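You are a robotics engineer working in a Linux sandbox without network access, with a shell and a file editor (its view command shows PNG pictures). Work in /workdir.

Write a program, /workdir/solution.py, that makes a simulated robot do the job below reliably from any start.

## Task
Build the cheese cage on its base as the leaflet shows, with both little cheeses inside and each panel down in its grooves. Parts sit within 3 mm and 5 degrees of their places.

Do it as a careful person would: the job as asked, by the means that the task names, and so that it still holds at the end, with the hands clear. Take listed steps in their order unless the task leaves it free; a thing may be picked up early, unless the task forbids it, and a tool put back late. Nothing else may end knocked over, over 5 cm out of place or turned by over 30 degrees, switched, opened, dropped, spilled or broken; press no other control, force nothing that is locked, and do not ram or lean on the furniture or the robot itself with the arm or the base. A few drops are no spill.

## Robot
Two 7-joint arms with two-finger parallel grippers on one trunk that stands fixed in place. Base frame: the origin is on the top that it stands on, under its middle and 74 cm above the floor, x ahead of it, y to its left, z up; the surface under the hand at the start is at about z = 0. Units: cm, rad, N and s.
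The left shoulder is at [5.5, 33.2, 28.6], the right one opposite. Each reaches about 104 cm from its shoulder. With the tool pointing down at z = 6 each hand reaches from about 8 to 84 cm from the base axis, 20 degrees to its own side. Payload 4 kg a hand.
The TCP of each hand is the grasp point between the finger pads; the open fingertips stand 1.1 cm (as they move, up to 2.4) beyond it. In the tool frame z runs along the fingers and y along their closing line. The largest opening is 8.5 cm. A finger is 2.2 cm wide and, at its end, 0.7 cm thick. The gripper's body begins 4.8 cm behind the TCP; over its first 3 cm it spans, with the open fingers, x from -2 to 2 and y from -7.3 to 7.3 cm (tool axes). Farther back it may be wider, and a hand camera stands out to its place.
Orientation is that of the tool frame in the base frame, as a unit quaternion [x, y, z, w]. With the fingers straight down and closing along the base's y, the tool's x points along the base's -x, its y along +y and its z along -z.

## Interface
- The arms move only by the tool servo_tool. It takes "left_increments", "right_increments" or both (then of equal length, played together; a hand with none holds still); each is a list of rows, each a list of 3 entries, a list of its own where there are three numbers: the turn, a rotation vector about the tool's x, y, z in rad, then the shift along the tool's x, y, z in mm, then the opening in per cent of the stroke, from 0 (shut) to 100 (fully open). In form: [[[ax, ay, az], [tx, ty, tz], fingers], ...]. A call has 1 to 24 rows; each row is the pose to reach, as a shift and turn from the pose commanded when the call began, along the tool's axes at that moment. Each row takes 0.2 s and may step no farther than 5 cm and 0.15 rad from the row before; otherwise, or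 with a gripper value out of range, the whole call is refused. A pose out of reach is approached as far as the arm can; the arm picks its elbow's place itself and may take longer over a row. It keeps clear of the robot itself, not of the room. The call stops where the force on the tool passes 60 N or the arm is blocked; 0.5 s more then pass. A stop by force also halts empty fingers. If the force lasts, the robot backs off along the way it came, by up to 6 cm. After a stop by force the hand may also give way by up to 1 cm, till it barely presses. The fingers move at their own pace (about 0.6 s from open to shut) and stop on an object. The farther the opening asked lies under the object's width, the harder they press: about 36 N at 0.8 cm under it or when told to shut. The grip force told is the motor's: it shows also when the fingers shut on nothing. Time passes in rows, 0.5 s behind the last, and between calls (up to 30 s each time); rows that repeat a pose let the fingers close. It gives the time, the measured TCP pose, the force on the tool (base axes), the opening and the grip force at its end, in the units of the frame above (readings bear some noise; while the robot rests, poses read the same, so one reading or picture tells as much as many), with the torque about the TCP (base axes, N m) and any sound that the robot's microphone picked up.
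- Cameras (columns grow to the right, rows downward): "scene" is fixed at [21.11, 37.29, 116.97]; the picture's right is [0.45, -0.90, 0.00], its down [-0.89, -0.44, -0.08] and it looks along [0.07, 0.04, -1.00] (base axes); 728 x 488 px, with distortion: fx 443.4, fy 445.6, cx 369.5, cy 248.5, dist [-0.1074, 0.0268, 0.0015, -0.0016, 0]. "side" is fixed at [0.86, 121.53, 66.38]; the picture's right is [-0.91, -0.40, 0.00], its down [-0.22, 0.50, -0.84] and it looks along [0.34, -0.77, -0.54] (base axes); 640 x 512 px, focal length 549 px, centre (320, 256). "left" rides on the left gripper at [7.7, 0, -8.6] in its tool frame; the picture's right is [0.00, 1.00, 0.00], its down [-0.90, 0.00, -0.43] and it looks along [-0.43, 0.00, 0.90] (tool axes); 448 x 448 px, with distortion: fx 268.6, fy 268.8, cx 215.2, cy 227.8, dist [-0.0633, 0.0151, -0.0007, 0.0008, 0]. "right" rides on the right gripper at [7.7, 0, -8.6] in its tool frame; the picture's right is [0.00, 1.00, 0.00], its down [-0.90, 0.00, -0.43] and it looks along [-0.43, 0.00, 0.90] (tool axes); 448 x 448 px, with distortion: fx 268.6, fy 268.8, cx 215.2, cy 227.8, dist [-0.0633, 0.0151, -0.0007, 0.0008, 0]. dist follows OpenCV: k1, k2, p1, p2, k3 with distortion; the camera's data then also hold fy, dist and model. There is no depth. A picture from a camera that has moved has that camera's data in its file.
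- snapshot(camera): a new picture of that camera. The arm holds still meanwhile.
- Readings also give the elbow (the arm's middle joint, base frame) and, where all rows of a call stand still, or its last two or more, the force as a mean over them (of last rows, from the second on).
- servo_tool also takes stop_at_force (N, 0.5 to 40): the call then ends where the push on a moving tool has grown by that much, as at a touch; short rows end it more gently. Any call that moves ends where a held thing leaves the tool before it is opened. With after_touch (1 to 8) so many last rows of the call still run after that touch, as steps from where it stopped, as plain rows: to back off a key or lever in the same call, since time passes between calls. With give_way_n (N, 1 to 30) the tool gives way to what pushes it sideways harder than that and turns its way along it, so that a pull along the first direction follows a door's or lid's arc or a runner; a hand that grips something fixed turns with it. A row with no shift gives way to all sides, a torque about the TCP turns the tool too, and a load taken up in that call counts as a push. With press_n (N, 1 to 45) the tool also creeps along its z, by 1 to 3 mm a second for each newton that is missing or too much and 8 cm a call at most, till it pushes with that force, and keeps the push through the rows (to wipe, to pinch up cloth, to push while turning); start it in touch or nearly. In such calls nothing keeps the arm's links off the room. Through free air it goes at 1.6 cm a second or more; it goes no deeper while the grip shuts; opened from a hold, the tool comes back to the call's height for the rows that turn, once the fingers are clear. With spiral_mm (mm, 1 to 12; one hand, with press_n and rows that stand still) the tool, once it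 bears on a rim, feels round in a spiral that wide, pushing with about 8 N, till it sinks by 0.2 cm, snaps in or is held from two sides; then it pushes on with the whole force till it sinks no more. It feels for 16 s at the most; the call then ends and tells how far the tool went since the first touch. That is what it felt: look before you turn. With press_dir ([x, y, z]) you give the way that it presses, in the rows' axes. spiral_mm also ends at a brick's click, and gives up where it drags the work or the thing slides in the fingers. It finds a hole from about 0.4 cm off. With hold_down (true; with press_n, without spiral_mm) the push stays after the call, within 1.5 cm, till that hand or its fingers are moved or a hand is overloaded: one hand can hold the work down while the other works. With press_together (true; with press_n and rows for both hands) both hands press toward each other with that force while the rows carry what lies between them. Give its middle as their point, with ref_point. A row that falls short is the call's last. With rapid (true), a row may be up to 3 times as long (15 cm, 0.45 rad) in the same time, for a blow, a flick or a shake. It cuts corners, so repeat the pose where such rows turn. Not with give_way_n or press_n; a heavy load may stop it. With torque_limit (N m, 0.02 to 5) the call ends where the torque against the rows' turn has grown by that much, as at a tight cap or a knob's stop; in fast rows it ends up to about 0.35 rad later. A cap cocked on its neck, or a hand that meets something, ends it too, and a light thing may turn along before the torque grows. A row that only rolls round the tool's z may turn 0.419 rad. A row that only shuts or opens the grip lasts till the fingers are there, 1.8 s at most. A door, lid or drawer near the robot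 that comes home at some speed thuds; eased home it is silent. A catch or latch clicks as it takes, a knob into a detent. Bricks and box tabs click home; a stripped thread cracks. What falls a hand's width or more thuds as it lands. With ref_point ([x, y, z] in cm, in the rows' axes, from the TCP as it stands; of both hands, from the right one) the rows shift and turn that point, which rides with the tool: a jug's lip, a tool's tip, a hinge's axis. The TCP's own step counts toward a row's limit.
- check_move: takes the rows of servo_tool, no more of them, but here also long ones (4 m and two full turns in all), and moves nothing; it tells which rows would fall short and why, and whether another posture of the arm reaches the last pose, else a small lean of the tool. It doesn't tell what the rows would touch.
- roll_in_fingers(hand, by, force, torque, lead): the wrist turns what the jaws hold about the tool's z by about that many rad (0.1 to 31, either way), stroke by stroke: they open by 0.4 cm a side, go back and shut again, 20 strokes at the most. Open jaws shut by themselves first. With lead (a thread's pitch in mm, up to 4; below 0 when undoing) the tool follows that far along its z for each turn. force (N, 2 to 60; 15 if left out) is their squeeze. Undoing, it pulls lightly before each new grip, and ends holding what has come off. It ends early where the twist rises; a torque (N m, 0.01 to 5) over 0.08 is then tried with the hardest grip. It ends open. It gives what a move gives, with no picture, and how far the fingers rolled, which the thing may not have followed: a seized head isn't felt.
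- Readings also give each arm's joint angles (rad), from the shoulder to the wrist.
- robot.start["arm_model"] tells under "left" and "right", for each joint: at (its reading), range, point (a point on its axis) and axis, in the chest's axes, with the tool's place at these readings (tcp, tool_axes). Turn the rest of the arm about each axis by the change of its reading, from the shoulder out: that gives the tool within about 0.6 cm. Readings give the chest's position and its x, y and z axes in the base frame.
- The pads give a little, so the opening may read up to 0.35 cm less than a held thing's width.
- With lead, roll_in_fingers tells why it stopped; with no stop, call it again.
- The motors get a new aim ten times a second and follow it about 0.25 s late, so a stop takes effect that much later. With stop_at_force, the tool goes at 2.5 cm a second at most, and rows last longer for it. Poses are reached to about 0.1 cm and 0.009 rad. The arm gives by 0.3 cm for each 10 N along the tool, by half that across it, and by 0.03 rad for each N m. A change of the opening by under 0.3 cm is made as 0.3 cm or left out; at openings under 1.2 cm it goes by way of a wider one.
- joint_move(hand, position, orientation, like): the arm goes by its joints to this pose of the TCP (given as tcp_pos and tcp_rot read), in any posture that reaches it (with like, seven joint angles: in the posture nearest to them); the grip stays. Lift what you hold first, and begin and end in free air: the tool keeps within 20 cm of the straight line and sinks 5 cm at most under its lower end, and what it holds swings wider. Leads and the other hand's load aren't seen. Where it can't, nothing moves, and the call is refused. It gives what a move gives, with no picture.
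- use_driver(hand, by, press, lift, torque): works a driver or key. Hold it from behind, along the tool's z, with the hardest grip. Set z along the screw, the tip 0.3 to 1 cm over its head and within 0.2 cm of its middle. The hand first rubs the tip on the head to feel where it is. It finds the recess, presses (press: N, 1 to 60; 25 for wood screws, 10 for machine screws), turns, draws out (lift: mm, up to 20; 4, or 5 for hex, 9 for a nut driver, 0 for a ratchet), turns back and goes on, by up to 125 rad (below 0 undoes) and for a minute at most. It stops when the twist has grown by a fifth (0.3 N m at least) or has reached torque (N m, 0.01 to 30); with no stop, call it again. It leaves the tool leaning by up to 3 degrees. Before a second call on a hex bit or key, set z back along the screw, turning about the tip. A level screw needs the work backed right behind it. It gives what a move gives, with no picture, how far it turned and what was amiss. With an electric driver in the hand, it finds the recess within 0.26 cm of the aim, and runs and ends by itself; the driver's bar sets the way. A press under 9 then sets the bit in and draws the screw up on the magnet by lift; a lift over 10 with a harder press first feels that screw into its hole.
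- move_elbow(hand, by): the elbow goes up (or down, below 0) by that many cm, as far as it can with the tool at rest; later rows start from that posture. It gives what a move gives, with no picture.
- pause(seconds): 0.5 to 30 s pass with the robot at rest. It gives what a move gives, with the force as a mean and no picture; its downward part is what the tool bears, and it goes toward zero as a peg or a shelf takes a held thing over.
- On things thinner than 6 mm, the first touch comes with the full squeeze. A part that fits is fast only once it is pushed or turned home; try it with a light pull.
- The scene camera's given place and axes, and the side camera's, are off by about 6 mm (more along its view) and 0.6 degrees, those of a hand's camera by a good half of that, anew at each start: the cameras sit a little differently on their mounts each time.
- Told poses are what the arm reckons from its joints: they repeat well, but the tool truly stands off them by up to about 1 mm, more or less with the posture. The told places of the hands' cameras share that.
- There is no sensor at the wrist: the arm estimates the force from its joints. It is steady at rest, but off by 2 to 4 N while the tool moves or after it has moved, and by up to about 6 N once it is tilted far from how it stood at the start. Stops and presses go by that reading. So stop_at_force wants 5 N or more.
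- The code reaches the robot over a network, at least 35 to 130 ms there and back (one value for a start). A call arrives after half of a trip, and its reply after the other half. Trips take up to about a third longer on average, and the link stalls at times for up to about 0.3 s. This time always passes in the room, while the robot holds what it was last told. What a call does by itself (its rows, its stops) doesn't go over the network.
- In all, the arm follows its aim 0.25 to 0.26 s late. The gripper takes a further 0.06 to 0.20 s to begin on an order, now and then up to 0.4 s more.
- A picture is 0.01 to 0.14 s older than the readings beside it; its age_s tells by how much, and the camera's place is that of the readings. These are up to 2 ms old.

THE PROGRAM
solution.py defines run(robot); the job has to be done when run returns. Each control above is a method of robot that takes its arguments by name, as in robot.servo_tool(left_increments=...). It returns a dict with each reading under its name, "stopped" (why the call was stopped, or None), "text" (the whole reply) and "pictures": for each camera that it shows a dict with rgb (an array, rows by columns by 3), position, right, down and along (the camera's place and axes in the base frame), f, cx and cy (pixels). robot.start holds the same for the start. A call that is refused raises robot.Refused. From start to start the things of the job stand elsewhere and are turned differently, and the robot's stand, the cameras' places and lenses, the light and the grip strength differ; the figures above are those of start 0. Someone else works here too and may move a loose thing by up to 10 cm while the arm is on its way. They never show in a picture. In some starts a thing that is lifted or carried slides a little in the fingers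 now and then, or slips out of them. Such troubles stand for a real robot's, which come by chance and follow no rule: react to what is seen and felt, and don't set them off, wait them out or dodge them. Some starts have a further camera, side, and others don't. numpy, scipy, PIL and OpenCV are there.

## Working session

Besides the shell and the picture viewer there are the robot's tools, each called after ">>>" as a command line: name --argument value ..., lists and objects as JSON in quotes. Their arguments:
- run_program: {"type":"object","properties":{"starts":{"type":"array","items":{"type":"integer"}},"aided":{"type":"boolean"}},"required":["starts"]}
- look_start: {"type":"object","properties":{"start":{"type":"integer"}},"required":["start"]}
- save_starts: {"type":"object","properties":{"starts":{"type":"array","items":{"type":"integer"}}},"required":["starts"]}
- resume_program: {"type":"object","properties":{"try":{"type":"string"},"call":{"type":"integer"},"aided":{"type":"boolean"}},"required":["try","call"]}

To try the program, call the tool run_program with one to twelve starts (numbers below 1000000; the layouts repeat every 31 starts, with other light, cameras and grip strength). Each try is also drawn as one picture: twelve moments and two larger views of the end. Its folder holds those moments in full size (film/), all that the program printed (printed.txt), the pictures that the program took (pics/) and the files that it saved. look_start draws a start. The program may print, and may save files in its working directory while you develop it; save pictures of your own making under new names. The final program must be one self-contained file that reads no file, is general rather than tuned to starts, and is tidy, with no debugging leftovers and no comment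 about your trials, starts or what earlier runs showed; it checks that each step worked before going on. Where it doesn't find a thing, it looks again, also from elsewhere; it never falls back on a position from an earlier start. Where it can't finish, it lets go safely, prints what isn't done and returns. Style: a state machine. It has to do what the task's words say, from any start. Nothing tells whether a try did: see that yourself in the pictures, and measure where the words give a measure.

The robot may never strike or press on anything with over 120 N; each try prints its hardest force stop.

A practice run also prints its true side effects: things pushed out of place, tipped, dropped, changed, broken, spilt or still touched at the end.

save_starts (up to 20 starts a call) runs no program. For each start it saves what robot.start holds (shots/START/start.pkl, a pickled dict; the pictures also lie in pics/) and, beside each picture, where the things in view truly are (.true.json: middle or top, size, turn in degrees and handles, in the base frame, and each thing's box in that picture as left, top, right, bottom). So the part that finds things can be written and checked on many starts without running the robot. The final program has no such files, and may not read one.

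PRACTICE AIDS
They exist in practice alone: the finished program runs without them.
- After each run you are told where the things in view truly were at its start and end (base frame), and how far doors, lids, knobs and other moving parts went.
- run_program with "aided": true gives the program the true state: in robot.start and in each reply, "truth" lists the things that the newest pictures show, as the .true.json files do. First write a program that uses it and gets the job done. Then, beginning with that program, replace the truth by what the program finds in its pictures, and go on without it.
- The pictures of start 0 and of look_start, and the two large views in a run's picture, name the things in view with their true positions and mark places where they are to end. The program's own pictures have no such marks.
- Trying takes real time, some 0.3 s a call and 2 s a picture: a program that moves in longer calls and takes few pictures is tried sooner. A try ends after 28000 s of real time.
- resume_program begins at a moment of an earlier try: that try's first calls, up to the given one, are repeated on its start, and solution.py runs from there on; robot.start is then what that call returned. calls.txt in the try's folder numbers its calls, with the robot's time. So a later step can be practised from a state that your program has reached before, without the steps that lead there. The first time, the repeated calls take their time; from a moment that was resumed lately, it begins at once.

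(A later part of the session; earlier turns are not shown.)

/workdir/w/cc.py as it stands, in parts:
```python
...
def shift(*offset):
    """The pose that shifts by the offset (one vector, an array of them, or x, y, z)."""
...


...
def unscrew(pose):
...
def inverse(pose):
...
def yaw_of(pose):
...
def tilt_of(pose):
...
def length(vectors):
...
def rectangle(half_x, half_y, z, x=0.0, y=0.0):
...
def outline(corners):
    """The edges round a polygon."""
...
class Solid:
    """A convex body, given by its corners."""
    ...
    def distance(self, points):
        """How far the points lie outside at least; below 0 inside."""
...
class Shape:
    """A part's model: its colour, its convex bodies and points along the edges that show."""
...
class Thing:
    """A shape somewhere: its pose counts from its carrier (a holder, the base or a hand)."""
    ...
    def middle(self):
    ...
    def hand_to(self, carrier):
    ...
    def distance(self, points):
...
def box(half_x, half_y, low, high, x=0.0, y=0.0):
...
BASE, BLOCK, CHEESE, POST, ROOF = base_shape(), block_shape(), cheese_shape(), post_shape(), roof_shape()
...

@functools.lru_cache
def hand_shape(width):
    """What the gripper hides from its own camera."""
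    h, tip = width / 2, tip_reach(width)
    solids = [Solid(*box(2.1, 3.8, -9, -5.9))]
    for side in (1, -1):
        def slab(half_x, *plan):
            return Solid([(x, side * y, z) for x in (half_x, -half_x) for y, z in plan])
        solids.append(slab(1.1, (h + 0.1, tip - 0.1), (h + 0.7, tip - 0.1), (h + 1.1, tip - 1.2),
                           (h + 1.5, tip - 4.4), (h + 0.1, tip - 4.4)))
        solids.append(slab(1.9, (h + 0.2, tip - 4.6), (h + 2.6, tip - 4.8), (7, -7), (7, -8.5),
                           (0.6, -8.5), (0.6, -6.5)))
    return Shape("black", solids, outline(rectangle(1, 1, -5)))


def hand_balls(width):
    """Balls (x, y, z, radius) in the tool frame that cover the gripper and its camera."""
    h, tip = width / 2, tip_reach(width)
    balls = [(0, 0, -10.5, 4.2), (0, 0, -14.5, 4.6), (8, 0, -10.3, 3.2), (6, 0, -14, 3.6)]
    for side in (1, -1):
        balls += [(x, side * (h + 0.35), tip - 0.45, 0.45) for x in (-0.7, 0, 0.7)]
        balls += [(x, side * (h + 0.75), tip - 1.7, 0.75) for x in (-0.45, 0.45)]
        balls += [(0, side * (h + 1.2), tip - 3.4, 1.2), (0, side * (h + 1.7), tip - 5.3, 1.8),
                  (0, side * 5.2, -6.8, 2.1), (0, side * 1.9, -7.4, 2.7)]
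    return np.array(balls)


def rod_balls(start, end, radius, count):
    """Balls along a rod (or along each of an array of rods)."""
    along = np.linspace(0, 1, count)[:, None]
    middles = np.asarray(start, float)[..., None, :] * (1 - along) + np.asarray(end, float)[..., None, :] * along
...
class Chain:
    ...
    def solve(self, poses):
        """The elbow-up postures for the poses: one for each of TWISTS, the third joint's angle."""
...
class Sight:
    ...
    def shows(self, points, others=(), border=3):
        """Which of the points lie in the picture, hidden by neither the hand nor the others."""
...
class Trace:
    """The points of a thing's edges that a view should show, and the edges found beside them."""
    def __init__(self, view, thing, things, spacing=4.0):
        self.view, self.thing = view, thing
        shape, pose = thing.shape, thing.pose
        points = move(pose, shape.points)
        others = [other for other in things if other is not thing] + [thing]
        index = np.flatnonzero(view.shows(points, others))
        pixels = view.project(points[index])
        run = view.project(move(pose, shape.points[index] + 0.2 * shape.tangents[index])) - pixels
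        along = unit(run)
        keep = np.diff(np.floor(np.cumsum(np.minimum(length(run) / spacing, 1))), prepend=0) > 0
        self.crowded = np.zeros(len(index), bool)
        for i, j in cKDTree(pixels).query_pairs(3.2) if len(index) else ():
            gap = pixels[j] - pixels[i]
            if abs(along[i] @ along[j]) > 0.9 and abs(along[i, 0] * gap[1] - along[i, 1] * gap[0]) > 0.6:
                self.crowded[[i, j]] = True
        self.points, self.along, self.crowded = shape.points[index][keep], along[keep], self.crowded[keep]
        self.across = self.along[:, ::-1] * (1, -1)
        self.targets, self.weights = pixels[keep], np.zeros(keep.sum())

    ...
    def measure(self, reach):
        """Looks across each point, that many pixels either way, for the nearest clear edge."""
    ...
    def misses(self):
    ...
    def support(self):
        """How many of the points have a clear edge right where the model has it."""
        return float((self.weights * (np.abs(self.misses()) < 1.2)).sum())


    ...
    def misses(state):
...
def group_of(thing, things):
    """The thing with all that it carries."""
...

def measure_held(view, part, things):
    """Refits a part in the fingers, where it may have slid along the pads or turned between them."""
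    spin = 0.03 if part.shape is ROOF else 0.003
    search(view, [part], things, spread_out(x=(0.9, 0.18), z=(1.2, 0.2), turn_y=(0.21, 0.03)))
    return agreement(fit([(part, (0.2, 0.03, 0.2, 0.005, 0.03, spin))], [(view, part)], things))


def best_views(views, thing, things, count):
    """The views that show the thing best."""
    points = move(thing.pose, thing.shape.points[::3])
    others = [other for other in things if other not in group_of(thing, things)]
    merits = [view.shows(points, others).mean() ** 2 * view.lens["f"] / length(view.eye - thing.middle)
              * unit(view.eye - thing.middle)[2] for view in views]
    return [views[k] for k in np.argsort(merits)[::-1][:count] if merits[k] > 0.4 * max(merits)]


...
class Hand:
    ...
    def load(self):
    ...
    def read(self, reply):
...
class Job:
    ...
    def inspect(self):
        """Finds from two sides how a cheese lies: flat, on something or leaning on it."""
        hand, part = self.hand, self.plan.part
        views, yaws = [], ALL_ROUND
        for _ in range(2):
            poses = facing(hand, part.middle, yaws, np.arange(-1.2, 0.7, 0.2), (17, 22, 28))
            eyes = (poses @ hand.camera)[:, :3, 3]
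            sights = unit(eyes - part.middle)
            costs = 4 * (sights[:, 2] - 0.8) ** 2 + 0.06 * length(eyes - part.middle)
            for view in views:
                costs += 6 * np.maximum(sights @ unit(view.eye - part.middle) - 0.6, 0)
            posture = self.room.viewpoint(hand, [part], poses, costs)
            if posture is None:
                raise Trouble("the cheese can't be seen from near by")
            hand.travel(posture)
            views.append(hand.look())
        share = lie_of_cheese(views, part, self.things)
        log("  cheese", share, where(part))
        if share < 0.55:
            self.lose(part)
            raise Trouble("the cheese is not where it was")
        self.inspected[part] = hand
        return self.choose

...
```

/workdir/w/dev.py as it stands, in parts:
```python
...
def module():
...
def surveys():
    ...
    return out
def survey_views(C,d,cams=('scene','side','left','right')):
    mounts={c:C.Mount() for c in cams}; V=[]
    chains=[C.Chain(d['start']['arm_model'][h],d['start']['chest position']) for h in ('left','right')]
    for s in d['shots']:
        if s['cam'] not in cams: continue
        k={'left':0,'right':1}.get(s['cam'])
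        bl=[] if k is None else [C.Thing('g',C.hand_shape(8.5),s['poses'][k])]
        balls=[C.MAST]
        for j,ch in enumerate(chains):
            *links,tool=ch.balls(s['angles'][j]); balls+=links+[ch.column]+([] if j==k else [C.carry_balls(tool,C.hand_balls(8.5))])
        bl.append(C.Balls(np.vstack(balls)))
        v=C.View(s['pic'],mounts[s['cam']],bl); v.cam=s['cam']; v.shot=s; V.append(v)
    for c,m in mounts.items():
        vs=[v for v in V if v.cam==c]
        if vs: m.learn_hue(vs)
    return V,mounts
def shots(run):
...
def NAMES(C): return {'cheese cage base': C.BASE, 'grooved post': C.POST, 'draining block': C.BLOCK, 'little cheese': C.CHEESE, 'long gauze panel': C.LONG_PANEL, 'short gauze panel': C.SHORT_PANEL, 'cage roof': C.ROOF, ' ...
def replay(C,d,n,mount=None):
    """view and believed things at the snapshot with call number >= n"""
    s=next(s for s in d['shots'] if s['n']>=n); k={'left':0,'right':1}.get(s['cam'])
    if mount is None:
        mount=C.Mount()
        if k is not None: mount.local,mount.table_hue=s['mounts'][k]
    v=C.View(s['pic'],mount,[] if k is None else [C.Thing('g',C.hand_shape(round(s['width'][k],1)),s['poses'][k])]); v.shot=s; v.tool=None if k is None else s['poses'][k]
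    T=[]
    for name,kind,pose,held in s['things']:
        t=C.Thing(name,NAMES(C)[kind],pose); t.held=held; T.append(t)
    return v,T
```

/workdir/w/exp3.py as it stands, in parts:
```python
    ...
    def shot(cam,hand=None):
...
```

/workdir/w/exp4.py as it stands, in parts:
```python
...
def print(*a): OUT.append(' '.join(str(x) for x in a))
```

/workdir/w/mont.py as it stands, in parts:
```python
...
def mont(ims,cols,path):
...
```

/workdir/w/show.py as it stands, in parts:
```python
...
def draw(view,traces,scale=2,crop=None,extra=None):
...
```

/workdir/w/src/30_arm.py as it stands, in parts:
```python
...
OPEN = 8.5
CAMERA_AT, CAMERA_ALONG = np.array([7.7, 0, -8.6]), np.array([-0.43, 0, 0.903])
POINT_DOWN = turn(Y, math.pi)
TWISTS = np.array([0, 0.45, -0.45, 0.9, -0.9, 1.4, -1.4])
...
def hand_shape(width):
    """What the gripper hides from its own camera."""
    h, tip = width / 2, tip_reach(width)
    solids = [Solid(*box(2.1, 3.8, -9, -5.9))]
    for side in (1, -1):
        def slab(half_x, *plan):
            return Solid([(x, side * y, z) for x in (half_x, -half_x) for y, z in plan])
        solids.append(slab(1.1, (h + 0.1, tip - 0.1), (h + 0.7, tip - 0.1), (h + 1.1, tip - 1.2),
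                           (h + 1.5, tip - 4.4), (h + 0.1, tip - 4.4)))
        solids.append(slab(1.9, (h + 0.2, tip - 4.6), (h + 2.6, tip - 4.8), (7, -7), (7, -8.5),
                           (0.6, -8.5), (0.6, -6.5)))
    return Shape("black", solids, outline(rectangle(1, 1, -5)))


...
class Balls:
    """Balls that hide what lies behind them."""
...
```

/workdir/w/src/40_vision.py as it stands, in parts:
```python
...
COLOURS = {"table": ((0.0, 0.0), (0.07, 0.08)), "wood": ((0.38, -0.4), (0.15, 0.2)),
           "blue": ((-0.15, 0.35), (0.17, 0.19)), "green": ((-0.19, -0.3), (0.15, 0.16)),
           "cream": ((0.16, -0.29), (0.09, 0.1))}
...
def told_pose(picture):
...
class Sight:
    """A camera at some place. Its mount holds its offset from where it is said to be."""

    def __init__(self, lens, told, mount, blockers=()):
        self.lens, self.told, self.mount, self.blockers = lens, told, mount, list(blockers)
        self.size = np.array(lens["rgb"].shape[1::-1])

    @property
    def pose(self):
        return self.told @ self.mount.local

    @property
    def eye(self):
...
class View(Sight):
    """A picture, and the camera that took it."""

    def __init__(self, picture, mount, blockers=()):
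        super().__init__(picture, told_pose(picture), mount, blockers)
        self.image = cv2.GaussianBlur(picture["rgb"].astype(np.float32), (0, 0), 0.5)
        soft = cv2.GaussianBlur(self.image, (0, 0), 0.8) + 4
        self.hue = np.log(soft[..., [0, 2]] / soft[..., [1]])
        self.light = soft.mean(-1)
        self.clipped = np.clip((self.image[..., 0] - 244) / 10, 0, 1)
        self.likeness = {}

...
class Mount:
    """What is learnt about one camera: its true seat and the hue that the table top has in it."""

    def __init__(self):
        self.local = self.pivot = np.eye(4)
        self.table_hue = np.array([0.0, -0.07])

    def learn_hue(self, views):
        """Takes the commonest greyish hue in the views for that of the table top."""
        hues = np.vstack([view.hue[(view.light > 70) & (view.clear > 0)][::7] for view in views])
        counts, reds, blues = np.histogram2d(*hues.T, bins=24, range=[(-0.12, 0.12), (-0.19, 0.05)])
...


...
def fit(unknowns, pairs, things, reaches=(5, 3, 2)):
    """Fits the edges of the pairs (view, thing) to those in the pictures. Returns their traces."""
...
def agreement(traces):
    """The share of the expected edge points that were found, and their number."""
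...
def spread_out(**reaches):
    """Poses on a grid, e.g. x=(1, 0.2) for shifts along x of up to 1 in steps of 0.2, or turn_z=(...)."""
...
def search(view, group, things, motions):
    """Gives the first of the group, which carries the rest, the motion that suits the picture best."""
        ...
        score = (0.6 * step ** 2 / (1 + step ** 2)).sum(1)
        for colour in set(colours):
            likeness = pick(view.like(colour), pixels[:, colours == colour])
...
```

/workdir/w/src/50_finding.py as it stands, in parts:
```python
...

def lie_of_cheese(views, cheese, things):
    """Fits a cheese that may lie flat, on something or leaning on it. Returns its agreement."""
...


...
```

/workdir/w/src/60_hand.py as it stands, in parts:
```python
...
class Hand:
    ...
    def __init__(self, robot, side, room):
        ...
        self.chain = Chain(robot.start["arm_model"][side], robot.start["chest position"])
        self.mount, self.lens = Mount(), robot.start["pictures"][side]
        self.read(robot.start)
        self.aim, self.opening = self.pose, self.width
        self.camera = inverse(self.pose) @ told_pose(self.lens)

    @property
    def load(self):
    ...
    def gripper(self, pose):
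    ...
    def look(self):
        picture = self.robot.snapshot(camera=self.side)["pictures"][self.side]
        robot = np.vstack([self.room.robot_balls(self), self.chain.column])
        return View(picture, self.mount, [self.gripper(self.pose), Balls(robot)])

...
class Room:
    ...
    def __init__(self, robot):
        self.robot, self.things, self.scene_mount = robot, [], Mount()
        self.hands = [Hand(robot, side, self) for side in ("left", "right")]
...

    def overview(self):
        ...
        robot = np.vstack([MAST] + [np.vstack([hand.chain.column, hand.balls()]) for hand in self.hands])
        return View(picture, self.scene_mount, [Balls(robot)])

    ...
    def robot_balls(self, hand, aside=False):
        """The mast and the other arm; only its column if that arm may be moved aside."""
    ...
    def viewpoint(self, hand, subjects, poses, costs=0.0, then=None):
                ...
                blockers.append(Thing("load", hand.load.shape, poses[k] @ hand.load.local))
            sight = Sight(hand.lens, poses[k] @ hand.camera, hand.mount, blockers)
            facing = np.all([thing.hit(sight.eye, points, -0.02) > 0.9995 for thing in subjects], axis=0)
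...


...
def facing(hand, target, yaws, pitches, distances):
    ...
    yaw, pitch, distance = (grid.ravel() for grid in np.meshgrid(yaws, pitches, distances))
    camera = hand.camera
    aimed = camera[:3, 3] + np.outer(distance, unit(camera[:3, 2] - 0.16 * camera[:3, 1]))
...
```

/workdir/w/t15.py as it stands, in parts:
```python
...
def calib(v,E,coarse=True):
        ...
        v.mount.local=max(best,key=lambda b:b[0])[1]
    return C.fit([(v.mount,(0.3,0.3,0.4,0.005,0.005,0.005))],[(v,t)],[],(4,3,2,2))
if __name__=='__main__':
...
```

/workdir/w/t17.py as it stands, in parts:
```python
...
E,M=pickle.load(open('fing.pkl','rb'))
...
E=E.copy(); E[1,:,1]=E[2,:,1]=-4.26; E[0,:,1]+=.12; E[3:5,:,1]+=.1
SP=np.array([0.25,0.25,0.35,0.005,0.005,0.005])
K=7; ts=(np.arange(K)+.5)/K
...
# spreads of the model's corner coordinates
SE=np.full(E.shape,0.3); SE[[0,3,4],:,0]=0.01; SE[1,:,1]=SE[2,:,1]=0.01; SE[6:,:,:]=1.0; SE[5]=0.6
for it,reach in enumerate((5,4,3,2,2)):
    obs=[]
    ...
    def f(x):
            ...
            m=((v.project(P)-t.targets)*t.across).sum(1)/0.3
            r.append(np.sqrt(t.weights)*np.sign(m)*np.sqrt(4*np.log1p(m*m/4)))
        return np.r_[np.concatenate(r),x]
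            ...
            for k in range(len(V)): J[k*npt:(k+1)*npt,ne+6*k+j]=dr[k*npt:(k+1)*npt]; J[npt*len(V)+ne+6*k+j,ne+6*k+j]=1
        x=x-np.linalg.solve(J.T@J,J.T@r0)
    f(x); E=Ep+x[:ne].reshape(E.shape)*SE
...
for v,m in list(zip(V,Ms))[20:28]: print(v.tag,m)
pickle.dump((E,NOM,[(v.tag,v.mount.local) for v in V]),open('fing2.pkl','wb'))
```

```bash
cd /workdir/w; python3 - <<'E'
s=open('t17.py').read()
s=s.replace("SE=np.full(E.shape,0.3); SE[[0,3,4],:,0]=0.01; SE[1,:,1]=SE[2,:,1]=0.01; SE[6:,:,:]=1.0; SE[5]=0.6",
"""SE=np.full(E.shape,0.1); SE[[0,3,4],:,0]=0.01; SE[1,:,1]=SE[2,:,1]=0.02; SE[5:]=0.4
for k,ax in enumerate((1,0,2,1,2,2,1,1,0)): SE[k,:,ax]=0.003""")
s=s.replace("r.append(np.sqrt(t.weights)*np.sign(m)*np.sqrt(4*np.log1p(m*m/4)))","r.append(m)")
s=s.replace("x=x-np.linalg.solve(J.T@J,J.T@r0)","""w=np.concatenate([t.weights for t in obs]); w=np.r_[w/(1+(r0[:len(w)]*.3/max(reach/3,.4))**2)**2*0.3,np.ones(len(x))]
        x=x-np.linalg.solve((J.T*w)@J,(J.T*w)@r0)""")
s=s.replace("(5,4,3,2,2)","(5,4,3,3,2,2,2)")
open('t17.py','w').write(s)
E
time python3 t17.py | tail -28
```

```text
 [ 1.    0.   -0.    0.  ]
 [ 0.   -0.43  0.9  -8.62]
 [ 0.    0.    0.    1.  ]]
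0 0.18394970276483008 [0.24 0.12 0.13 0.27 0.12 0.29 0.2  0.16 0.24]
1 0.13728075788348862 [0.19 0.09 0.1  0.14 0.09 0.17 0.14 0.11 1.02]
2 0.11986519525819775 [0.19 0.08 0.09 0.11 0.07 0.13 0.19 0.08 0.87]
3 0.11523888267357486 [0.19 0.08 0.09 0.11 0.06 0.12 0.21 0.07 0.8 ]
4 0.10455497696903707 [0.18 0.08 0.09 0.1  0.06 0.1  0.18 0.06 0.76]
5 0.1021677914775256 [0.18 0.07 0.09 0.1  0.05 0.09 0.18 0.06 0.77]
6 0.10214852501898869 [0.18 0.07 0.09 0.1  0.06 0.1  0.18 0.06 0.76]
[[ 1.1  -4.9   0.77  1.09 -4.38  0.77]
 [ 0.61 -4.26  1.12 -0.52 -4.26  1.11]
 [-1.09 -4.26  0.6  -1.08 -4.26 -2.41]
 [ 1.1  -4.87 -2.63  1.11 -4.42 -2.62]
 [ 1.1  -4.92 -0.24  1.1  -4.92 -2.49]
 [ 1.71 -2.86 -4.98  1.72 -2.02 -5.96]
 [ 1.04 -1.11 -4.83  1.04 -0.65 -4.85]
 [ 1.04 -0.55 -4.9   1.05 -0.09 -5.03]
 [ 2.76 -1.11 -5.21  2.4  -1.19 -5.39]]
[ 0.01  0.02 -0.01 -0.   -0.02 -0.01] [0.19 0.19 0.4  0.38 0.33 0.37]
011_start121left [ 0.18  0.08  0.93  0.13 -0.28 -0.19]
011_start121right [-0.48 -0.22  0.45 -0.54 -0.52 -0.43]
011_start123left [-0.23 -0.5  -0.31 -0.18  0.41  0.8 ]
011_start123right [ 0.02 -0.17  0.02 -0.47 -0.27  0.31]
012_start124left [ 0.23  0.1   0.64  0.15 -0.1  -0.08]
012_start124right [ 0.04  0.39 -0.14 -0.66  0.37 -0.09]
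012_start128left [ 0.33  0.03 -0.42 -0.15 -0.07 -0.12]
012_start128right [ 0.18  0.21  0.73  0.14 -0.43 -0.63]
real	0m22.200s
user	0m26.811s
sys	0m1.631s
```

```bash
cd /workdir/w; python3 - <<'E'
s=open('t17.py').read()
s=s.replace("SP=np.array","""E=np.array([[1.1,-4.87,.77,1.1,-4.42,.77],[.6,-4.26,1.12,-.5,-4.26,1.12],[-1.09,-4.26,.6,-1.09,-4.26,-2.4],[1.1,-4.87,-2.63,1.1,-4.42,-2.63],[1.1,-4.92,-.25,1.1,-4.92,-2.5],
[1.71,-2.86,-4.98,1.71,-2.02,-5.96],[1.04,-1.3,-4.84,1.04,-.8,-4.84],[1.04,-.6,-4.89,1.04,-.1,-5.03],[1.04,-1.42,-4.95,1.04,-1.42,-5.35]]).reshape(-1,2,3)
for v,(_,m) in zip(V,pickle.load(open('fing2.pkl','rb'))[2]): v.mount.local=m
SP=np.array""").replace("(1,0,2,1,2,2,1,1,0)","(1,0,2,1,2,2,1,1,2)").replace("open('fing2.pkl','wb')","open('fing3.pkl','wb')").replace("(5,4,3,3,2,2,2)","(4,3,2,2)")
open('t17.py','w').write(s)
E
time python3 t17.py | tail -20
```

```text
2 0.09561616906058401 [0.17 0.07 0.09 0.1  0.05 0.1  0.08 0.06 0.72]
3 0.09398455496900307 [0.16 0.08 0.09 0.1  0.05 0.09 0.08 0.06 0.71]
[[ 1.1  -4.87  0.79  1.1  -4.42  0.78]
 [ 0.6  -4.26  1.14 -0.5  -4.26  1.13]
 [-1.09 -4.26  0.6  -1.08 -4.26 -2.4 ]
 [ 1.1  -4.87 -2.61  1.1  -4.42 -2.6 ]
 [ 1.1  -4.91 -0.25  1.1  -4.91 -2.5 ]
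 [ 1.68 -2.84 -4.98  1.7  -2.   -5.96]
 [ 1.01 -1.3  -4.8   1.   -0.8  -4.79]
 [ 1.01 -0.6  -4.85  1.02 -0.1  -4.99]
 [ 1.97 -1.28 -4.95  1.19 -1.37 -5.35]]
[ 0.01  0.02  0.02  0.   -0.03 -0.01] [0.19 0.2  0.41 0.35 0.3  0.37]
011_start121left [ 0.18  0.07  0.96  0.13 -0.31 -0.19]
011_start121right [-0.48 -0.22  0.48 -0.5  -0.47 -0.45]
011_start123left [-0.23 -0.5  -0.29 -0.16  0.39  0.79]
011_start123right [ 0.02 -0.19  0.05 -0.7  -0.24  0.35]
012_start124left [ 0.23  0.1   0.66  0.22 -0.1  -0.09]
012_start124right [ 0.05  0.39 -0.12 -0.55  0.37 -0.09]
012_start128left [ 0.33  0.03 -0.4  -0.12 -0.1  -0.12]
012_start128right [ 0.19  0.2   0.75  0.04 -0.53 -0.58]
real	0m13.970s
user	0m15.835s
sys	0m1.474s
```

```bash
cd /workdir/w; python3 - <<'E'
import re
def sub(f,a,b,n=1):
    s=open('src/'+f).read(); assert a in s,(f,a); open('src/'+f,'w').write(s.replace(a,b))
sub('30_arm.py','CAMERA_AT, CAMERA_ALONG = np.array([7.7, 0, -8.6]), np.array([-0.43, 0, 0.903])\n','')
sub('30_arm.py','''    return Shape("black", solids, outline(rectangle(1, 1, -5)))
''','''    return Shape(None, solids, outline(rectangle(1, 1, -5)))


def open_jaws_shape():
    """The edges of the pads, the links and the palm that the hand's own camera sees."""
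    edges = np.array([[(1.1, 4.87, 0.79), (1.1, 4.42, 0.79)], [(1.1, 4.87, -2.6), (1.1, 4.42, -2.6)],
                      [(1.1, 4.91, -0.25), (1.1, 4.91, -2.5)], [(0.6, 4.26, 1.135), (-0.5, 4.26, 1.135)],
                      [(-1.085, 4.26, 0.6), (-1.085, 4.26, -2.4)], [(1.68, 2.84, -4.98), (1.7, 2.0, -5.96)],
                      [(1.005, 1.25, -4.795), (1.005, 0.8, -4.795)], [(1.01, 0.6, -4.85), (1.02, 0.1, -4.99)]])
    return Shape(None, [Solid(*box(1, 1, -8, -7))], np.vstack([edges, edges * (1, -1, 1)]), step=0.08)
''')
sub('40_vision.py','''    """A camera at some place. Its mount holds its offset from where it is said to be."""

    def __init__(self, lens, told, mount, blockers=()):
        self.lens, self.told, self.mount, self.blockers = lens, told, mount, list(blockers)''','''    """A camera on its mount, whose carrier (the tool, or the base frame) has some pose."""

    def __init__(self, lens, carried, mount, blockers=()):
        self.lens, self.carried, self.mount, self.blockers = lens, carried, mount, list(blockers)''')
sub('40_vision.py','return self.told @ self.mount.local','return self.carried @ self.mount.local')
sub('40_vision.py','''    def __init__(self, picture, mount, blockers=()):
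        super().__init__(picture, told_pose(picture), mount, blockers)''','''    def __init__(self, picture, carried, mount, blockers=()):
        super().__init__(picture, carried, mount, blockers)''')
sub('40_vision.py','''    """What is learnt about one camera: its true seat and the hue that the table top has in it."""

    def __init__(self):
        self.local = self.pivot = np.eye(4)
''','''    """What is learnt about one camera: its seat and the hue that the table top has in it."""

    def __init__(self, seat):
        self.local = seat
''')
sub('40_vision.py','for colour in set(colours):','for colour in set(colours) & set(COLOURS):')
sub('50_finding.py','''def lie_of_cheese(''','''def find_seat(views):
    """Corrects the seat of a hand's camera by where its views show the open jaws. Returns the agreement."""
    mount, jaws = views[0].mount, Thing("jaws", open_jaws_shape(), np.eye(4))
    blend = View({**views[0].lens, "rgb": np.mean([view.lens["rgb"] for view in views], axis=0)}, np.eye(4), mount)
    jaws.pivot = mount.local
    search(blend, [jaws], [], spread_out(x=(0.7, 0.07), y=(0.7, 0.07), z=(1.25, 0.25)))
    share, _ = agreement(fit([(jaws, (0.4, 0.4, 0.6, 0.006, 0.006, 0.006))], [(blend, jaws)], [], (5, 3, 2, 2)))
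    if share > 0.6:
        mount.local = inverse(jaws.local) @ mount.local
    return share


def lie_of_cheese(''')
sub('60_hand.py','''        self.mount, self.lens = Mount(), robot.start["pictures"][side]
        self.read(robot.start)
        self.aim, self.opening = self.pose, self.width
        self.camera = inverse(self.pose) @ told_pose(self.lens)
''','''        self.read(robot.start)
        self.aim, self.opening = self.pose, self.width
        self.lens = robot.start["pictures"][side]
        self.mount = Mount(inverse(self.pose) @ told_pose(self.lens))
''')
sub('60_hand.py','''        picture = self.robot.snapshot(camera=self.side)["pictures"][self.side]
        robot = np.vstack([self.room.robot_balls(self), self.chain.column])
        return View(picture, self.mount, [self.gripper(self.pose), Balls(robot)])''','''        reply = self.robot.snapshot(camera=self.side)
        self.read(reply)
        robot = np.vstack([self.room.robot_balls(self), self.chain.column])
        return View(reply["pictures"][self.side], self.pose, self.mount, [self.gripper(self.pose), Balls(robot)])''')
sub('60_hand.py','robot, [], Mount()','robot, [], Mount(told_pose(robot.start["pictures"]["scene"]))')
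sub('60_hand.py','View(picture, self.scene_mount,','View(picture, np.eye(4), self.scene_mount,')
sub('60_hand.py','poses[k] @ hand.camera, hand.mount','poses[k], hand.mount')
sub('60_hand.py','camera = hand.camera','camera = hand.mount.local')
sub('70_job.py','poses @ hand.camera','poses @ hand.mount.local')
s=open('dev.py').read()
s=s[:s.index('def replay')]+'''def mounts_of(C,d):
    """finger-calibrated mounts of a recorded run"""
    if 'M' not in d:
        d['M']={}
        for k,cam in enumerate(('left','right')):
            st=d['start']; p=C.shift(st[cam+'_tcp_pos']); p[:3,:3]=C.Rotation.from_quat(st[cam+'_tcp_rot']).as_matrix()
            m=C.Mount(np.linalg.inv(p)@C.told_pose(st['pictures'][cam])); m.first=m.local
            V=[C.View(s['pic'],s['poses'][k],m,[C.Thing('g',C.hand_shape(8.5),s['poses'][k])]) for s in d['shots'] if s['cam']==cam][:6]
            if V: m.share=C.find_seat(V); m.learn_hue(V)
            d['M'][cam]=m
    return d['M']
def replay(C,d,n):
    """view and believed things at the snapshot with call number >= n"""
    s=next(s for s in d['shots'] if s['n']>=n and s['cam']!='scene'); k={'left':0,'right':1}.get(s['cam'])
    v=C.View(s['pic'],s['poses'][k],mounts_of(C,d)[s['cam']],[C.Thing('g',C.hand_shape(round(s['width'][k],1)),s['poses'][k])]); v.shot=s; v.tool=s['poses'][k]; v.width=s['width'][k]
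    T=[]
    for name,kind,pose,held in s['things']:
        t=C.Thing(name,NAMES(C)[kind],pose); t.held=held; t.kind=kind; T.append(t)
    return v,T
def true_of(v,t):
    c=[o for o in v.shot['truth'] or [] if o['name']==t.kind]
    return min(c,key=lambda o:np.linalg.norm(t.middle-o['centre'])) if c else None
'''
s=s.replace("mounts={c:C.Mount() for c in cams}; V=[]","mounts=dict(mounts_of(C,d),scene=C.Mount(C.told_pose(d['start']['pictures']['scene']))); V=[]").replace("cams=('scene','side','left','right')","cams=('scene','left','right')").replace("C.View(s['pic'],mounts[s['cam']],bl)","C.View(s['pic'],np.eye(4) if k is None else s['poses'][k],mounts[s['cam']],bl)")
open('dev.py','w').write(s)
E
cat > t18.py <<'E'
from dev import *
import time
C=module(); ref=dict(pickle.load(open('fing3.pkl','rb'))[2]); NOM=pickle.load(open('fing3.pkl','rb'))[1]
for p in surveys()+glob.glob('/workdir/runs/012*/out.pkl'):
    d=pickle.load(open(p,'rb')); t=time.time(); M=mounts_of(C,d); t=time.time()-t
    for cam,m in M.items():
        r=NOM@ref[p.split('/')[-2]+cam]
        st=d['start']; m2=C.Mount(m.first); sh=C.find_seat([C.View(st['pictures'][cam],np.eye(4),m2)])
        k=(1,1,1,100,100,100)
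        print(p.split('/')[-2],cam[0],'%.2f'%m.share,(C.unscrew(np.linalg.inv(r)@m.local)*k).round(2),'start pic %.2f'%sh,(C.unscrew(np.linalg.inv(m.local)@m2.local)*k).round(2))
print(t)
E
python3 t18.py
```

```text
010_start93 l 0.99 [-0.    0.01  0.    0.03  0.03  0.05] start pic 0.98 [-0.   -0.02  0.01 -0.26  0.1   0.08]
010_start93 r 1.00 [ 0.    0.02 -0.    0.2  -0.01 -0.  ] start pic 1.00 [-0.   -0.    0.   -0.02  0.    0.01]
010_start94 l 0.99 [ 0.    0.01  0.    0.11 -0.01 -0.03] start pic 0.99 [-0.   -0.01  0.01 -0.09  0.04 -0.06]
010_start94 r 0.98 [-0.03 -0.02 -0.   -0.23  0.22 -0.17] start pic 0.99 [ 0.03  0.01  0.01  0.19 -0.23  0.19]
011_start97 l 1.00 [-0.    0.01  0.    0.07 -0.01 -0.03] start pic 0.98 [ 0.    0.    0.    0.03 -0.03 -0.05]
011_start97 r 0.98 [ 0.    0.02 -0.    0.19 -0.01  0.02] start pic 1.00 [ 0.01 -0.    0.   -0.02 -0.07  0.04]
011_start98 l 1.00 [ 0.    0.03 -0.    0.33 -0.03  0.01] start pic 1.00 [ 0.    0.01 -0.    0.17  0.    0.01]
011_start98 r 0.96 [-0.    0.01  0.    0.01  0.02  0.01] start pic 0.99 [ 0.01 -0.01  0.01 -0.09 -0.12 -0.03]
011_start99 l 0.99 [ 0.    0.    0.    0.01 -0.02 -0.02] start pic 0.98 [-0.    0.01 -0.    0.12  0.06  0.05]
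011_start99 r 1.00 [-0.    0.02 -0.    0.21  0.01  0.02] start pic 0.97 [-0.   -0.02  0.   -0.21 -0.02 -0.01]
011_start100 l 0.98 [-0.    0.01  0.    0.09  0.   -0.02] start pic 0.99 [ 0.01 -0.    0.   -0.03 -0.04  0.04]
011_start100 r 0.98 [-0.    0.02  0.    0.16 -0.   -0.02] start pic 1.00 [ 0.   -0.    0.    0.03 -0.07 -0.03]
011_start105 l 1.00 [-0.    0.03 -0.    0.25  0.01 -0.02] start pic 0.98 [-0.    0.    0.    0.05  0.03 -0.01]
011_start105 r 0.93 [-0.    0.01 -0.    0.13  0.03 -0.02] start pic 0.97 [ 0.01 -0.01  0.01 -0.1  -0.1   0.02]
011_start112 l 0.99 [ 0.   -0.01  0.01 -0.21 -0.02 -0.03] start pic 0.99 [-0.   -0.01  0.   -0.1   0.08  0.07]
011_start112 r 0.98 [ 0.    0.    0.    0.01 -0.01  0.02] start pic 0.96 [ 0.    0.01  0.    0.07 -0.   -0.02]
011_start117 l 0.97 [-0.   -0.    0.   -0.06 -0.   -0.02] start pic 0.97 [-0.01  0.01  0.    0.05  0.08 -0.02]
011_start117 r 0.99 [0.   0.01 0.   0.01 0.03 0.08] start pic 0.98 [ 0.01  0.    0.    0.01 -0.11 -0.02]
011_start120 l 0.99 [ 0.   -0.    0.01 -0.1   0.01  0.03] start pic 0.96 [-0.    0.01  0.    0.09  0.07  0.06]
011_start120 r 0.99 [ 0.    0.    0.    0.03 -0.02 -0.01] start pic 1.00 [ 0.   -0.    0.   -0.05 -0.01 -0.01]
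011_start121 l 1.00 [-0.    0.01  0.    0.05  0.05  0.07] start pic 0.98 [-0.   -0.01  0.   -0.07  0.   -0.03]
011_start121 r 0.99 [ 0.    0.02 -0.    0.21  0.01  0.04] start pic 0.99 [ 0.   -0.    0.   -0.01 -0.04  0.01]
011_start123 l 1.00 [-0.    0.02 -0.01  0.23 -0.01 -0.05] start pic 0.96 [ 0.01  0.   -0.    0.04 -0.04  0.03]
011_start123 r 0.98 [ 0.    0.03 -0.01  0.35 -0.01 -0.  ] start pic 0.99 [ 0.   -0.    0.   -0.04 -0.05 -0.04]
012_start124 l 1.00 [-0.    0.01 -0.    0.13  0.01  0.01] start pic 0.99 [-0.   -0.01  0.   -0.08  0.06  0.02]
012_start124 r 0.99 [ 0.    0.02 -0.    0.26 -0.02 -0.01] start pic 0.98 [0.   0.01 0.   0.11 0.01 0.  ]
012_start128 l 1.00 [ 0.    0.02 -0.    0.19 -0.01 -0.02] start pic 0.98 [ 0.01  0.01  0.    0.1  -0.03  0.05]
012_start128 r 0.94 [ 0.01  0.    0.   -0.01 -0.03  0.1 ] start pic 0.99 [-0.01  0.   -0.    0.08  0.01 -0.11]
1.6713237762451172
```

```bash
cd /workdir/w; cat > t19.py <<'E'
from dev import *
from show import draw
C=module(); d=shots(sys.argv[1]); ims=[]; want=[int(x) for x in sys.argv[2].split(',')] if len(sys.argv)>2 else []
for s in d['shots']:
    if s['cam']=='scene' or s['pic']['position'][2]>42 or s['n']>345: continue
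    v,T=replay(C,d,s['n']); out=[]; TR=[]
    base=next((t for t in T if t.shape is C.BASE),None)
    for t in T:
        if base and t.shape not in (C.BASE,) and not t.held and C.length(t.middle[:2]-base.middle[:2])<10: t.hand_to(base)
        for h in T:
            if h.shape in (C.POST_HOLDER,C.PANEL_HOLDER) and t.shape in (C.POST,C.LONG_PANEL,C.SHORT_PANEL) and not t.held and h.distance(t.pose[:3,3][None]-(0,0,.1))[0]<0: t.hand_to(h)
    for t in T:
        tr=true_of(v,t)
        if t.held:
            t.pivot=np.linalg.inv(t.pose)@v.tool@C.shift(0,0,1)
            traces=C.fit([(t,(0.2,0.02,0.2,0.004,0.03,0.004))],[(v,t)],T,(6,4,3,2)); TR+=traces
            out.append('HELD %s %.2f/%d %s tilt %.0f/%s'%(t.name[:5],*C.agreement(traces),tr and (np.array(tr['centre'])-t.middle).round(2),math.degrees(C.tilt_of(t.pose)),tr and tr['tilt']))
        elif t.carrier is None and t.shape is not C.CHEESE and v.shows(t.middle[None])[0] and C.length(t.middle-v.eye)<36:
            traces=C.fit([(t,C.ON_TABLE)],[(v,m) for m in C.group_of(t,T)],T,(8,5,3,2)); TR+=traces
            out.append('%s %.2f/%d %s %.1f'%(t.name[:6],*C.agreement(traces),t.middle[:2].round(2),math.degrees(C.yaw_of(t.pose))))
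    print(s['n'],' | '.join(out))
    if s['n'] in want: im=draw(v,TR,1.5); cv2.putText(im,str(s['n']),(5,25),0,.8,(255,255,0),2); ims.append(im)
if ims: mont(ims,2,'a.png')
E
python3 t19.py 012_start124 195,260,268,322
```

```text
38 base 0.88/280 [27.14 42.62] 4.0
40 base 0.96/248 [27.2 42.6] 4.0
42 base 0.87/301 [27.06 42.53] 4.1
44 base 0.95/260 [27.16 42.58] 4.0
47 draini 0.85/259 [33.11 74.71] 108.1
50 draini 0.63/353 [33.06 74.78] 108.5
57 HELD drain 0.64/329 [ 0.03 -0.02  0.06] tilt 2/3 | base 0.65/185 [27.24 42.62] 4.0
66 base 0.94/556 [27.12 42.55] 4.0
69 panel  0.90/353 [26.95 19.35] -15.4
73 
76 
79 
86 base 0.87/579 [27.11 42.56] 4.1 | HELD chees 0.71/86 [0.11 0.13 0.19] tilt 3/4
95 base 0.91/527 [27.13 42.55] 4.0
98 
101 panel  0.90/121 [26.83 19.21] -15.1
106 
110 
117 base 0.91/386 [27.09 42.59] 4.0 | HELD chees 0.70/80 [-0.06 -0.01 -0.05] tilt 0/0
122 base 0.89/279 [27.13 42.59] 4.0 | panel  0.90/262 [26.94 19.44] -15.3 | HELD chees 0.80/64 [-0.09  0.03 -0.6 ] tilt 0/5
127 base 0.93/265 [27.07 42.52] 4.0 | panel  0.92/307 [26.88 19.35] -15.4 | HELD chees 0.75/64 [-0.12 -0.01 -0.7 ] tilt 0/7
138 base 0.90/548 [27.14 42.53] 4.0
141 post h 0.94/361 [19.41 64.66] -84.1
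146 post h 0.90/348 [19.39 64.64] -84.0
153 HELD post 0.79/105 [-0.07 -0.05 -0.19] tilt 1/1
166 base 0.83/656 [27.22 42.56] 4.1
169 post h 0.94/321 [19.43 64.67] -84.2
172 post h 0.90/362 [19.4  64.67] -84.2
179 base 0.85/500 [27.17 42.52] 4.0 | HELD post 0.91/105 [-0.04 -0.01  0.12] tilt 0/0
189 base 0.90/733 [27.17 42.48] 4.0
192 post h 0.94/257 [19.44 64.64] -84.1
195 
234 post h 0.96/257 [19.44 64.62] -84.2
237 
244 base 0.85/740 [27.18 42.64] 3.9 | HELD post 0.95/120 [-0.08  0.04  0.1 ] tilt 1/0
253 base 0.90/725 [27.23 42.59] 3.8 | post h 0.91/205 [19.49 64.57] -84.1
257 base 0.83/315 [27.11 42.57] 4.1 | post h 0.95/263 [19.38 64.57] -84.1
260 post h 0.91/193 [19.38 64.57] -84.2
268 panel  0.95/608 [26.91 19.48] -15.3 | HELD post 0.51/51 [-0.06 -0.11  0.24] tilt 0/0
274 panel  0.94/552 [26.91 19.48] -15.4 | HELD post 0.82/79 [-0.05 -0.73  0.13] tilt 1/8
283 panel  0.97/591 [26.91 19.48] -15.4 | HELD post 0.88/69 [-0.02 -0.06  0.3 ] tilt 0/1
291 panel  0.97/592 [26.95 19.46] -15.3 | HELD post 0.97/53 [-0.08 -0.06  0.32] tilt 0/1
304 base 0.91/725 [27.23 42.54] 4.0
308 panel  0.88/608 [26.85 19.29] -15.2
315 panel  0.74/485 [26.86 19.34] -15.3
322 base 0.90/794 [27.21 42.55] 4.0 | HELD panel 0.78/141 [ 0.05 -0.04  0.09] tilt 0/0
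329 base 0.87/673 [27.25 42.52] 3.9 | HELD panel 0.56/134 [ 0.82 -0.    1.28] tilt 1/13
339 base 0.88/723 [27.25 42.56] 3.8 | HELD panel 0.25/135 [2.09 0.11 2.2 ] tilt 1/31
```

View /workdir/w/a.png

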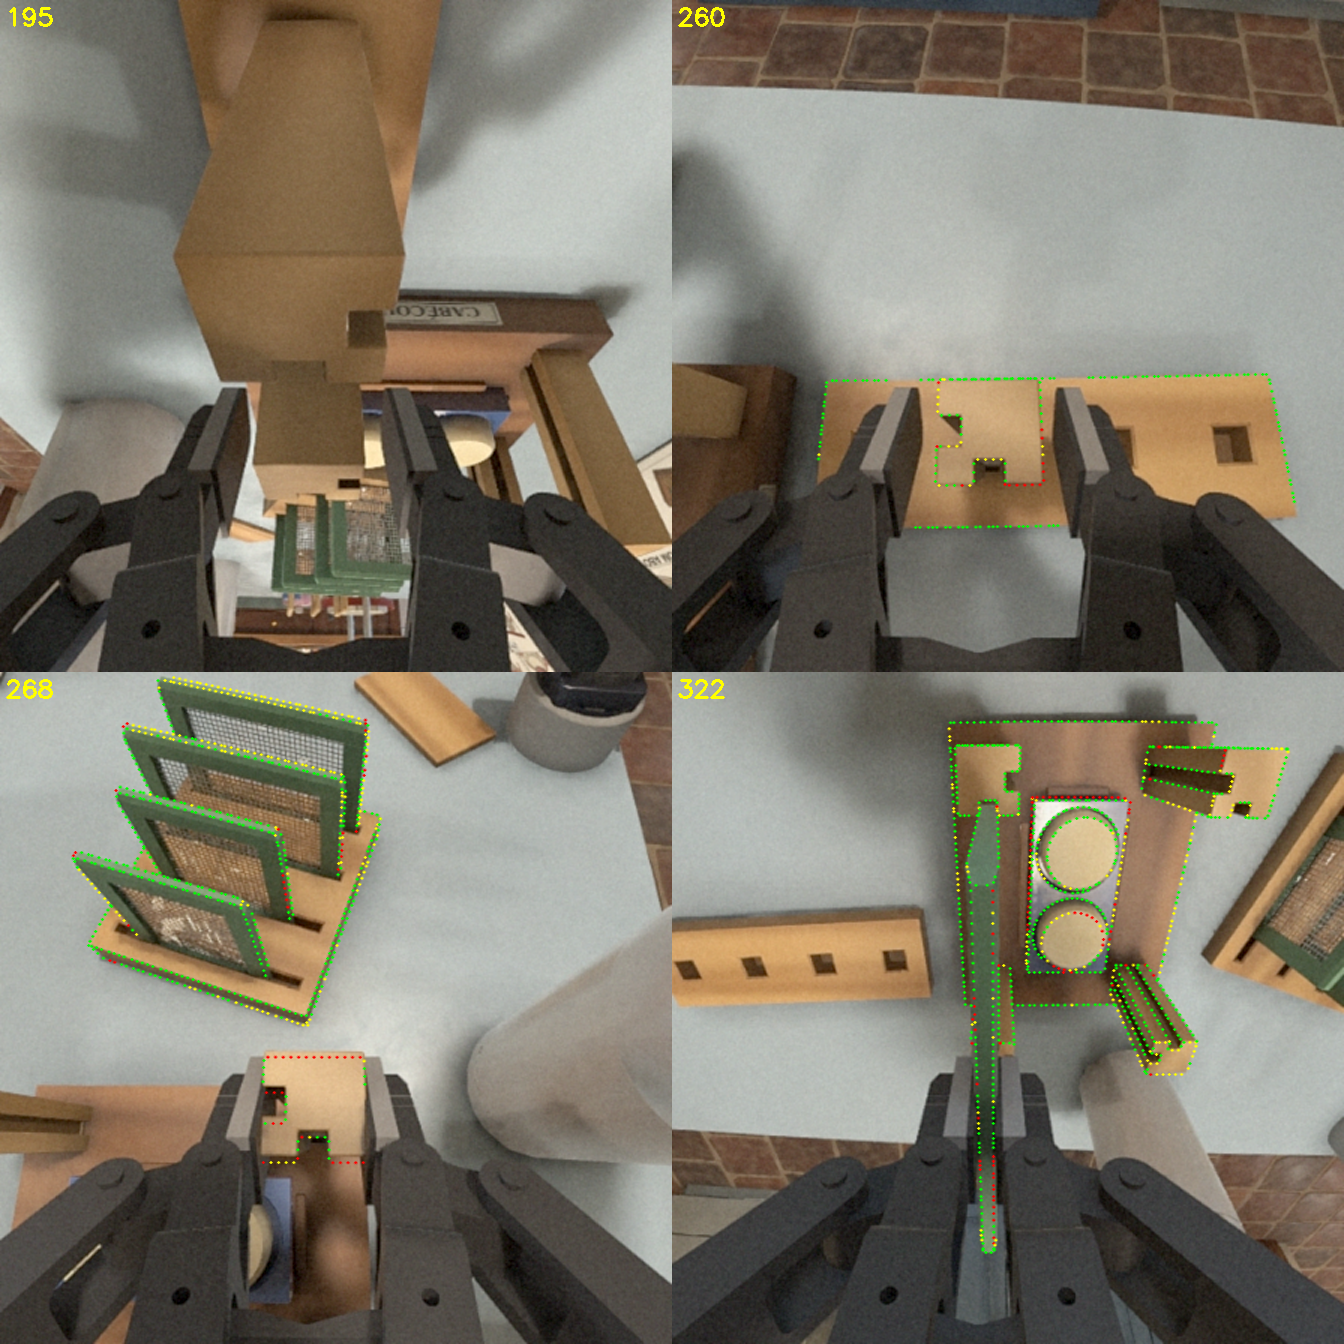

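```bash
cd /workdir/w; cat > ed.py <<'E'
def sub(f,a,b):
    f=[p for p in __import__('glob').glob('/workdir/w/src/'+f+'*')][0]
    s=open(f).read(); assert s.count(a)==1,(f,s.count(a),a); open(f,'w').write(s.replace(a,b))
def cut(f,start,end,new):
    """replace from start up to (not including) end"""
    f=[p for p in __import__('glob').glob('/workdir/w/src/'+f+'*')][0]
    s=open(f).read(); assert s.count(start)==1,(f,s.count(start),start); i=s.index(start); j=s.index(end,i+1) if end else len(s); open(f,'w').write(s[:i]+new+s[j:])
E
python3 - <<'E'
from ed import *
sub('40','''        self.points, self.along, self.crowded = shape.points[index][keep], along[keep], self.crowded[keep]
''','''        self.points, self.along, self.crowded = shape.points[index][keep], along[keep], self.crowded[keep]
        self.slack = np.maximum(0.07 * view.lens["f"] / length(points[index][keep] - view.eye), 1.2)
''')
sub('40','(np.abs(self.misses()) < 1.2)','(np.abs(self.misses()) < self.slack)')
cut('50','def measure_held','def best_views','''@functools.lru_cache
def crosswise(shape, axis):
    """The shape with only those edge points that run along the axis more or less, set closely."""
    chosen = np.abs(shape.tangents @ axis) > 0.5
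    points, tangents = shape.points[chosen], 0.08 * shape.tangents[chosen]
    return Shape(shape.colour, shape.solids, zip(points - tangents, points + tangents), step=0.08)


def measure_held(view, part, things):
    """Refits a part in the fingers, where it may have slid along the pads or turned between them.

    It is taken to have stayed as it was, unless the picture suits another pose clearly better.
    """
    shape, start, options = part.shape, part.local, []
    play = [(part, (0.15, 0.01, 0.15, 0.002, 0.02, 0.03 if shape is ROOF else 0.002))]
    across = crosswise(shape, tuple(part.pivot[:3, 1].round(2)))
    for handicap, reach in ((0, 0), (0.12, 0.5), (0.18, 1.5)):
        part.local, part.shape = start, across
        if reach:
            search(view, [part], things, spread_out(x=(reach, reach / 8), z=(reach, reach / 8), turn_y=(reach / 5, 0.02)))
        share, count = agreement(fit(play, [(view, part)], things, (4, 3, 2)))
        options.append((share - handicap, share, part.local))
        if share > 0.85:
            break
    _, share, part.local = max(options, key=lambda option: option[0])
    part.shape = shape
    return share, count


''')
E
cat > t20.py <<'E'
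from dev import *
from show import draw
C=module(); d=shots(sys.argv[1]); ims=[]; want=[int(x) for x in sys.argv[2].split(',')] if len(sys.argv)>2 else []
last=None; prev=None
for s in d['shots']:
    if s['cam']=='scene' or s['pic']['position'][2]>42 or s['n']>360: continue
    v,T=replay(C,d,s['n']); H=[t for t in T if t.held]
    if not H: last=None; continue
    t=H[0]; tool=C.Thing('tool',None,v.tool); t.hand_to(tool)
    if last is None: first=t.local
    t.local=first if last is None else last; t.pivot=np.linalg.inv(first)@C.shift(0,0,1)
    r=C.measure_held(v,t,T); last=t.local; tr=true_of(v,t)
    print(s['n'],t.name,'%.2f/%d'%r,C.unscrew(np.linalg.inv(first@t.pivot)@t.local@t.pivot)[[0,2,4]],'err',tr and (np.array(tr['centre'])-t.middle).round(2),'tilt %.0f/%s'%(math.degrees(C.tilt_of(t.pose)),tr and tr['tilt']))
    if s['n'] in want:
        t.shape=C.crosswise(t.shape,tuple(t.pivot[:3,1].round(2)))
        im=draw(v,[C.Trace(v,t,T).measure(2)],3,(140,50,300,430)); cv2.putText(im,str(s['n']),(5,25),0,.8,(255,255,0),2); ims.append(im)
if ims: mont(ims,3,'a.png')
E
python3 t20.py 012_start124 322,329,339
```

```text
57 draining block 0.92/385 [-0.06  0.5   0.05] err [ 0.02 -0.01  0.15] tilt 3/3
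86 cheese 0.87/128 [-0.04  0.27 -0.04] err [0.1  0.13 0.18] tilt 2/4
117 cheese 1.00/88 [ 0.62 -0.29 -0.11] err [ 0.11  0.17 -0.6 ] tilt 6/0
122 cheese 0.97/88 [ 0.67 -0.39 -0.12] err [-0.03  0.05 -0.72] tilt 6/5
127 cheese 0.99/88 [ 0.71 -0.46 -0.12] err [-0.01  0.03 -0.79] tilt 10/7
153 post 0.95/84 [ 0.06  0.29 -0.  ] err [-0.03 -0.05  0.06] tilt 0/1
179 post 0.97/85 [-0.02  0.24  0.02] err [-0.01 -0.12  0.28] tilt 1/0
244 post 0.93/88 [0.08 0.02 0.01] err [-0.11  0.04  0.1 ] tilt 1/0
268 post 0.99/66 [-0.    0.36 -0.01] err [-0.06  0.02  0.35] tilt 1/0
274 post 1.00/66 [ 0.01  0.35 -0.01] err [-0.08  0.02  0.26] tilt 8/8
283 post 0.99/66 [ 0.01  0.34 -0.01] err [-0.01  0.01  0.3 ] tilt 1/1
291 post 0.99/66 [ 0.03  0.33 -0.01] err [-0.05 -0.03  0.3 ] tilt 1/1
322 panel 0.99/7 [-0.01  0.08  0.01] err [-0.01 -0.04  0.03] tilt 1/0
329 panel 0.98/7 [-0.04  0.17  0.03] err [ 0.15 -0.02  0.23] tilt 9/13
339 panel 0.07/7 [-0.05  0.2   0.04] err [1.14 0.03 1.02] tilt 5/31
349 panel 0.13/7 [-0.06  0.16  0.03] err [2.08 0.17 1.56] tilt 7/42
359 panel 0.06/7 [-0.08  0.16  0.03] err [2.3  0.18 1.22] tilt 16/32
```

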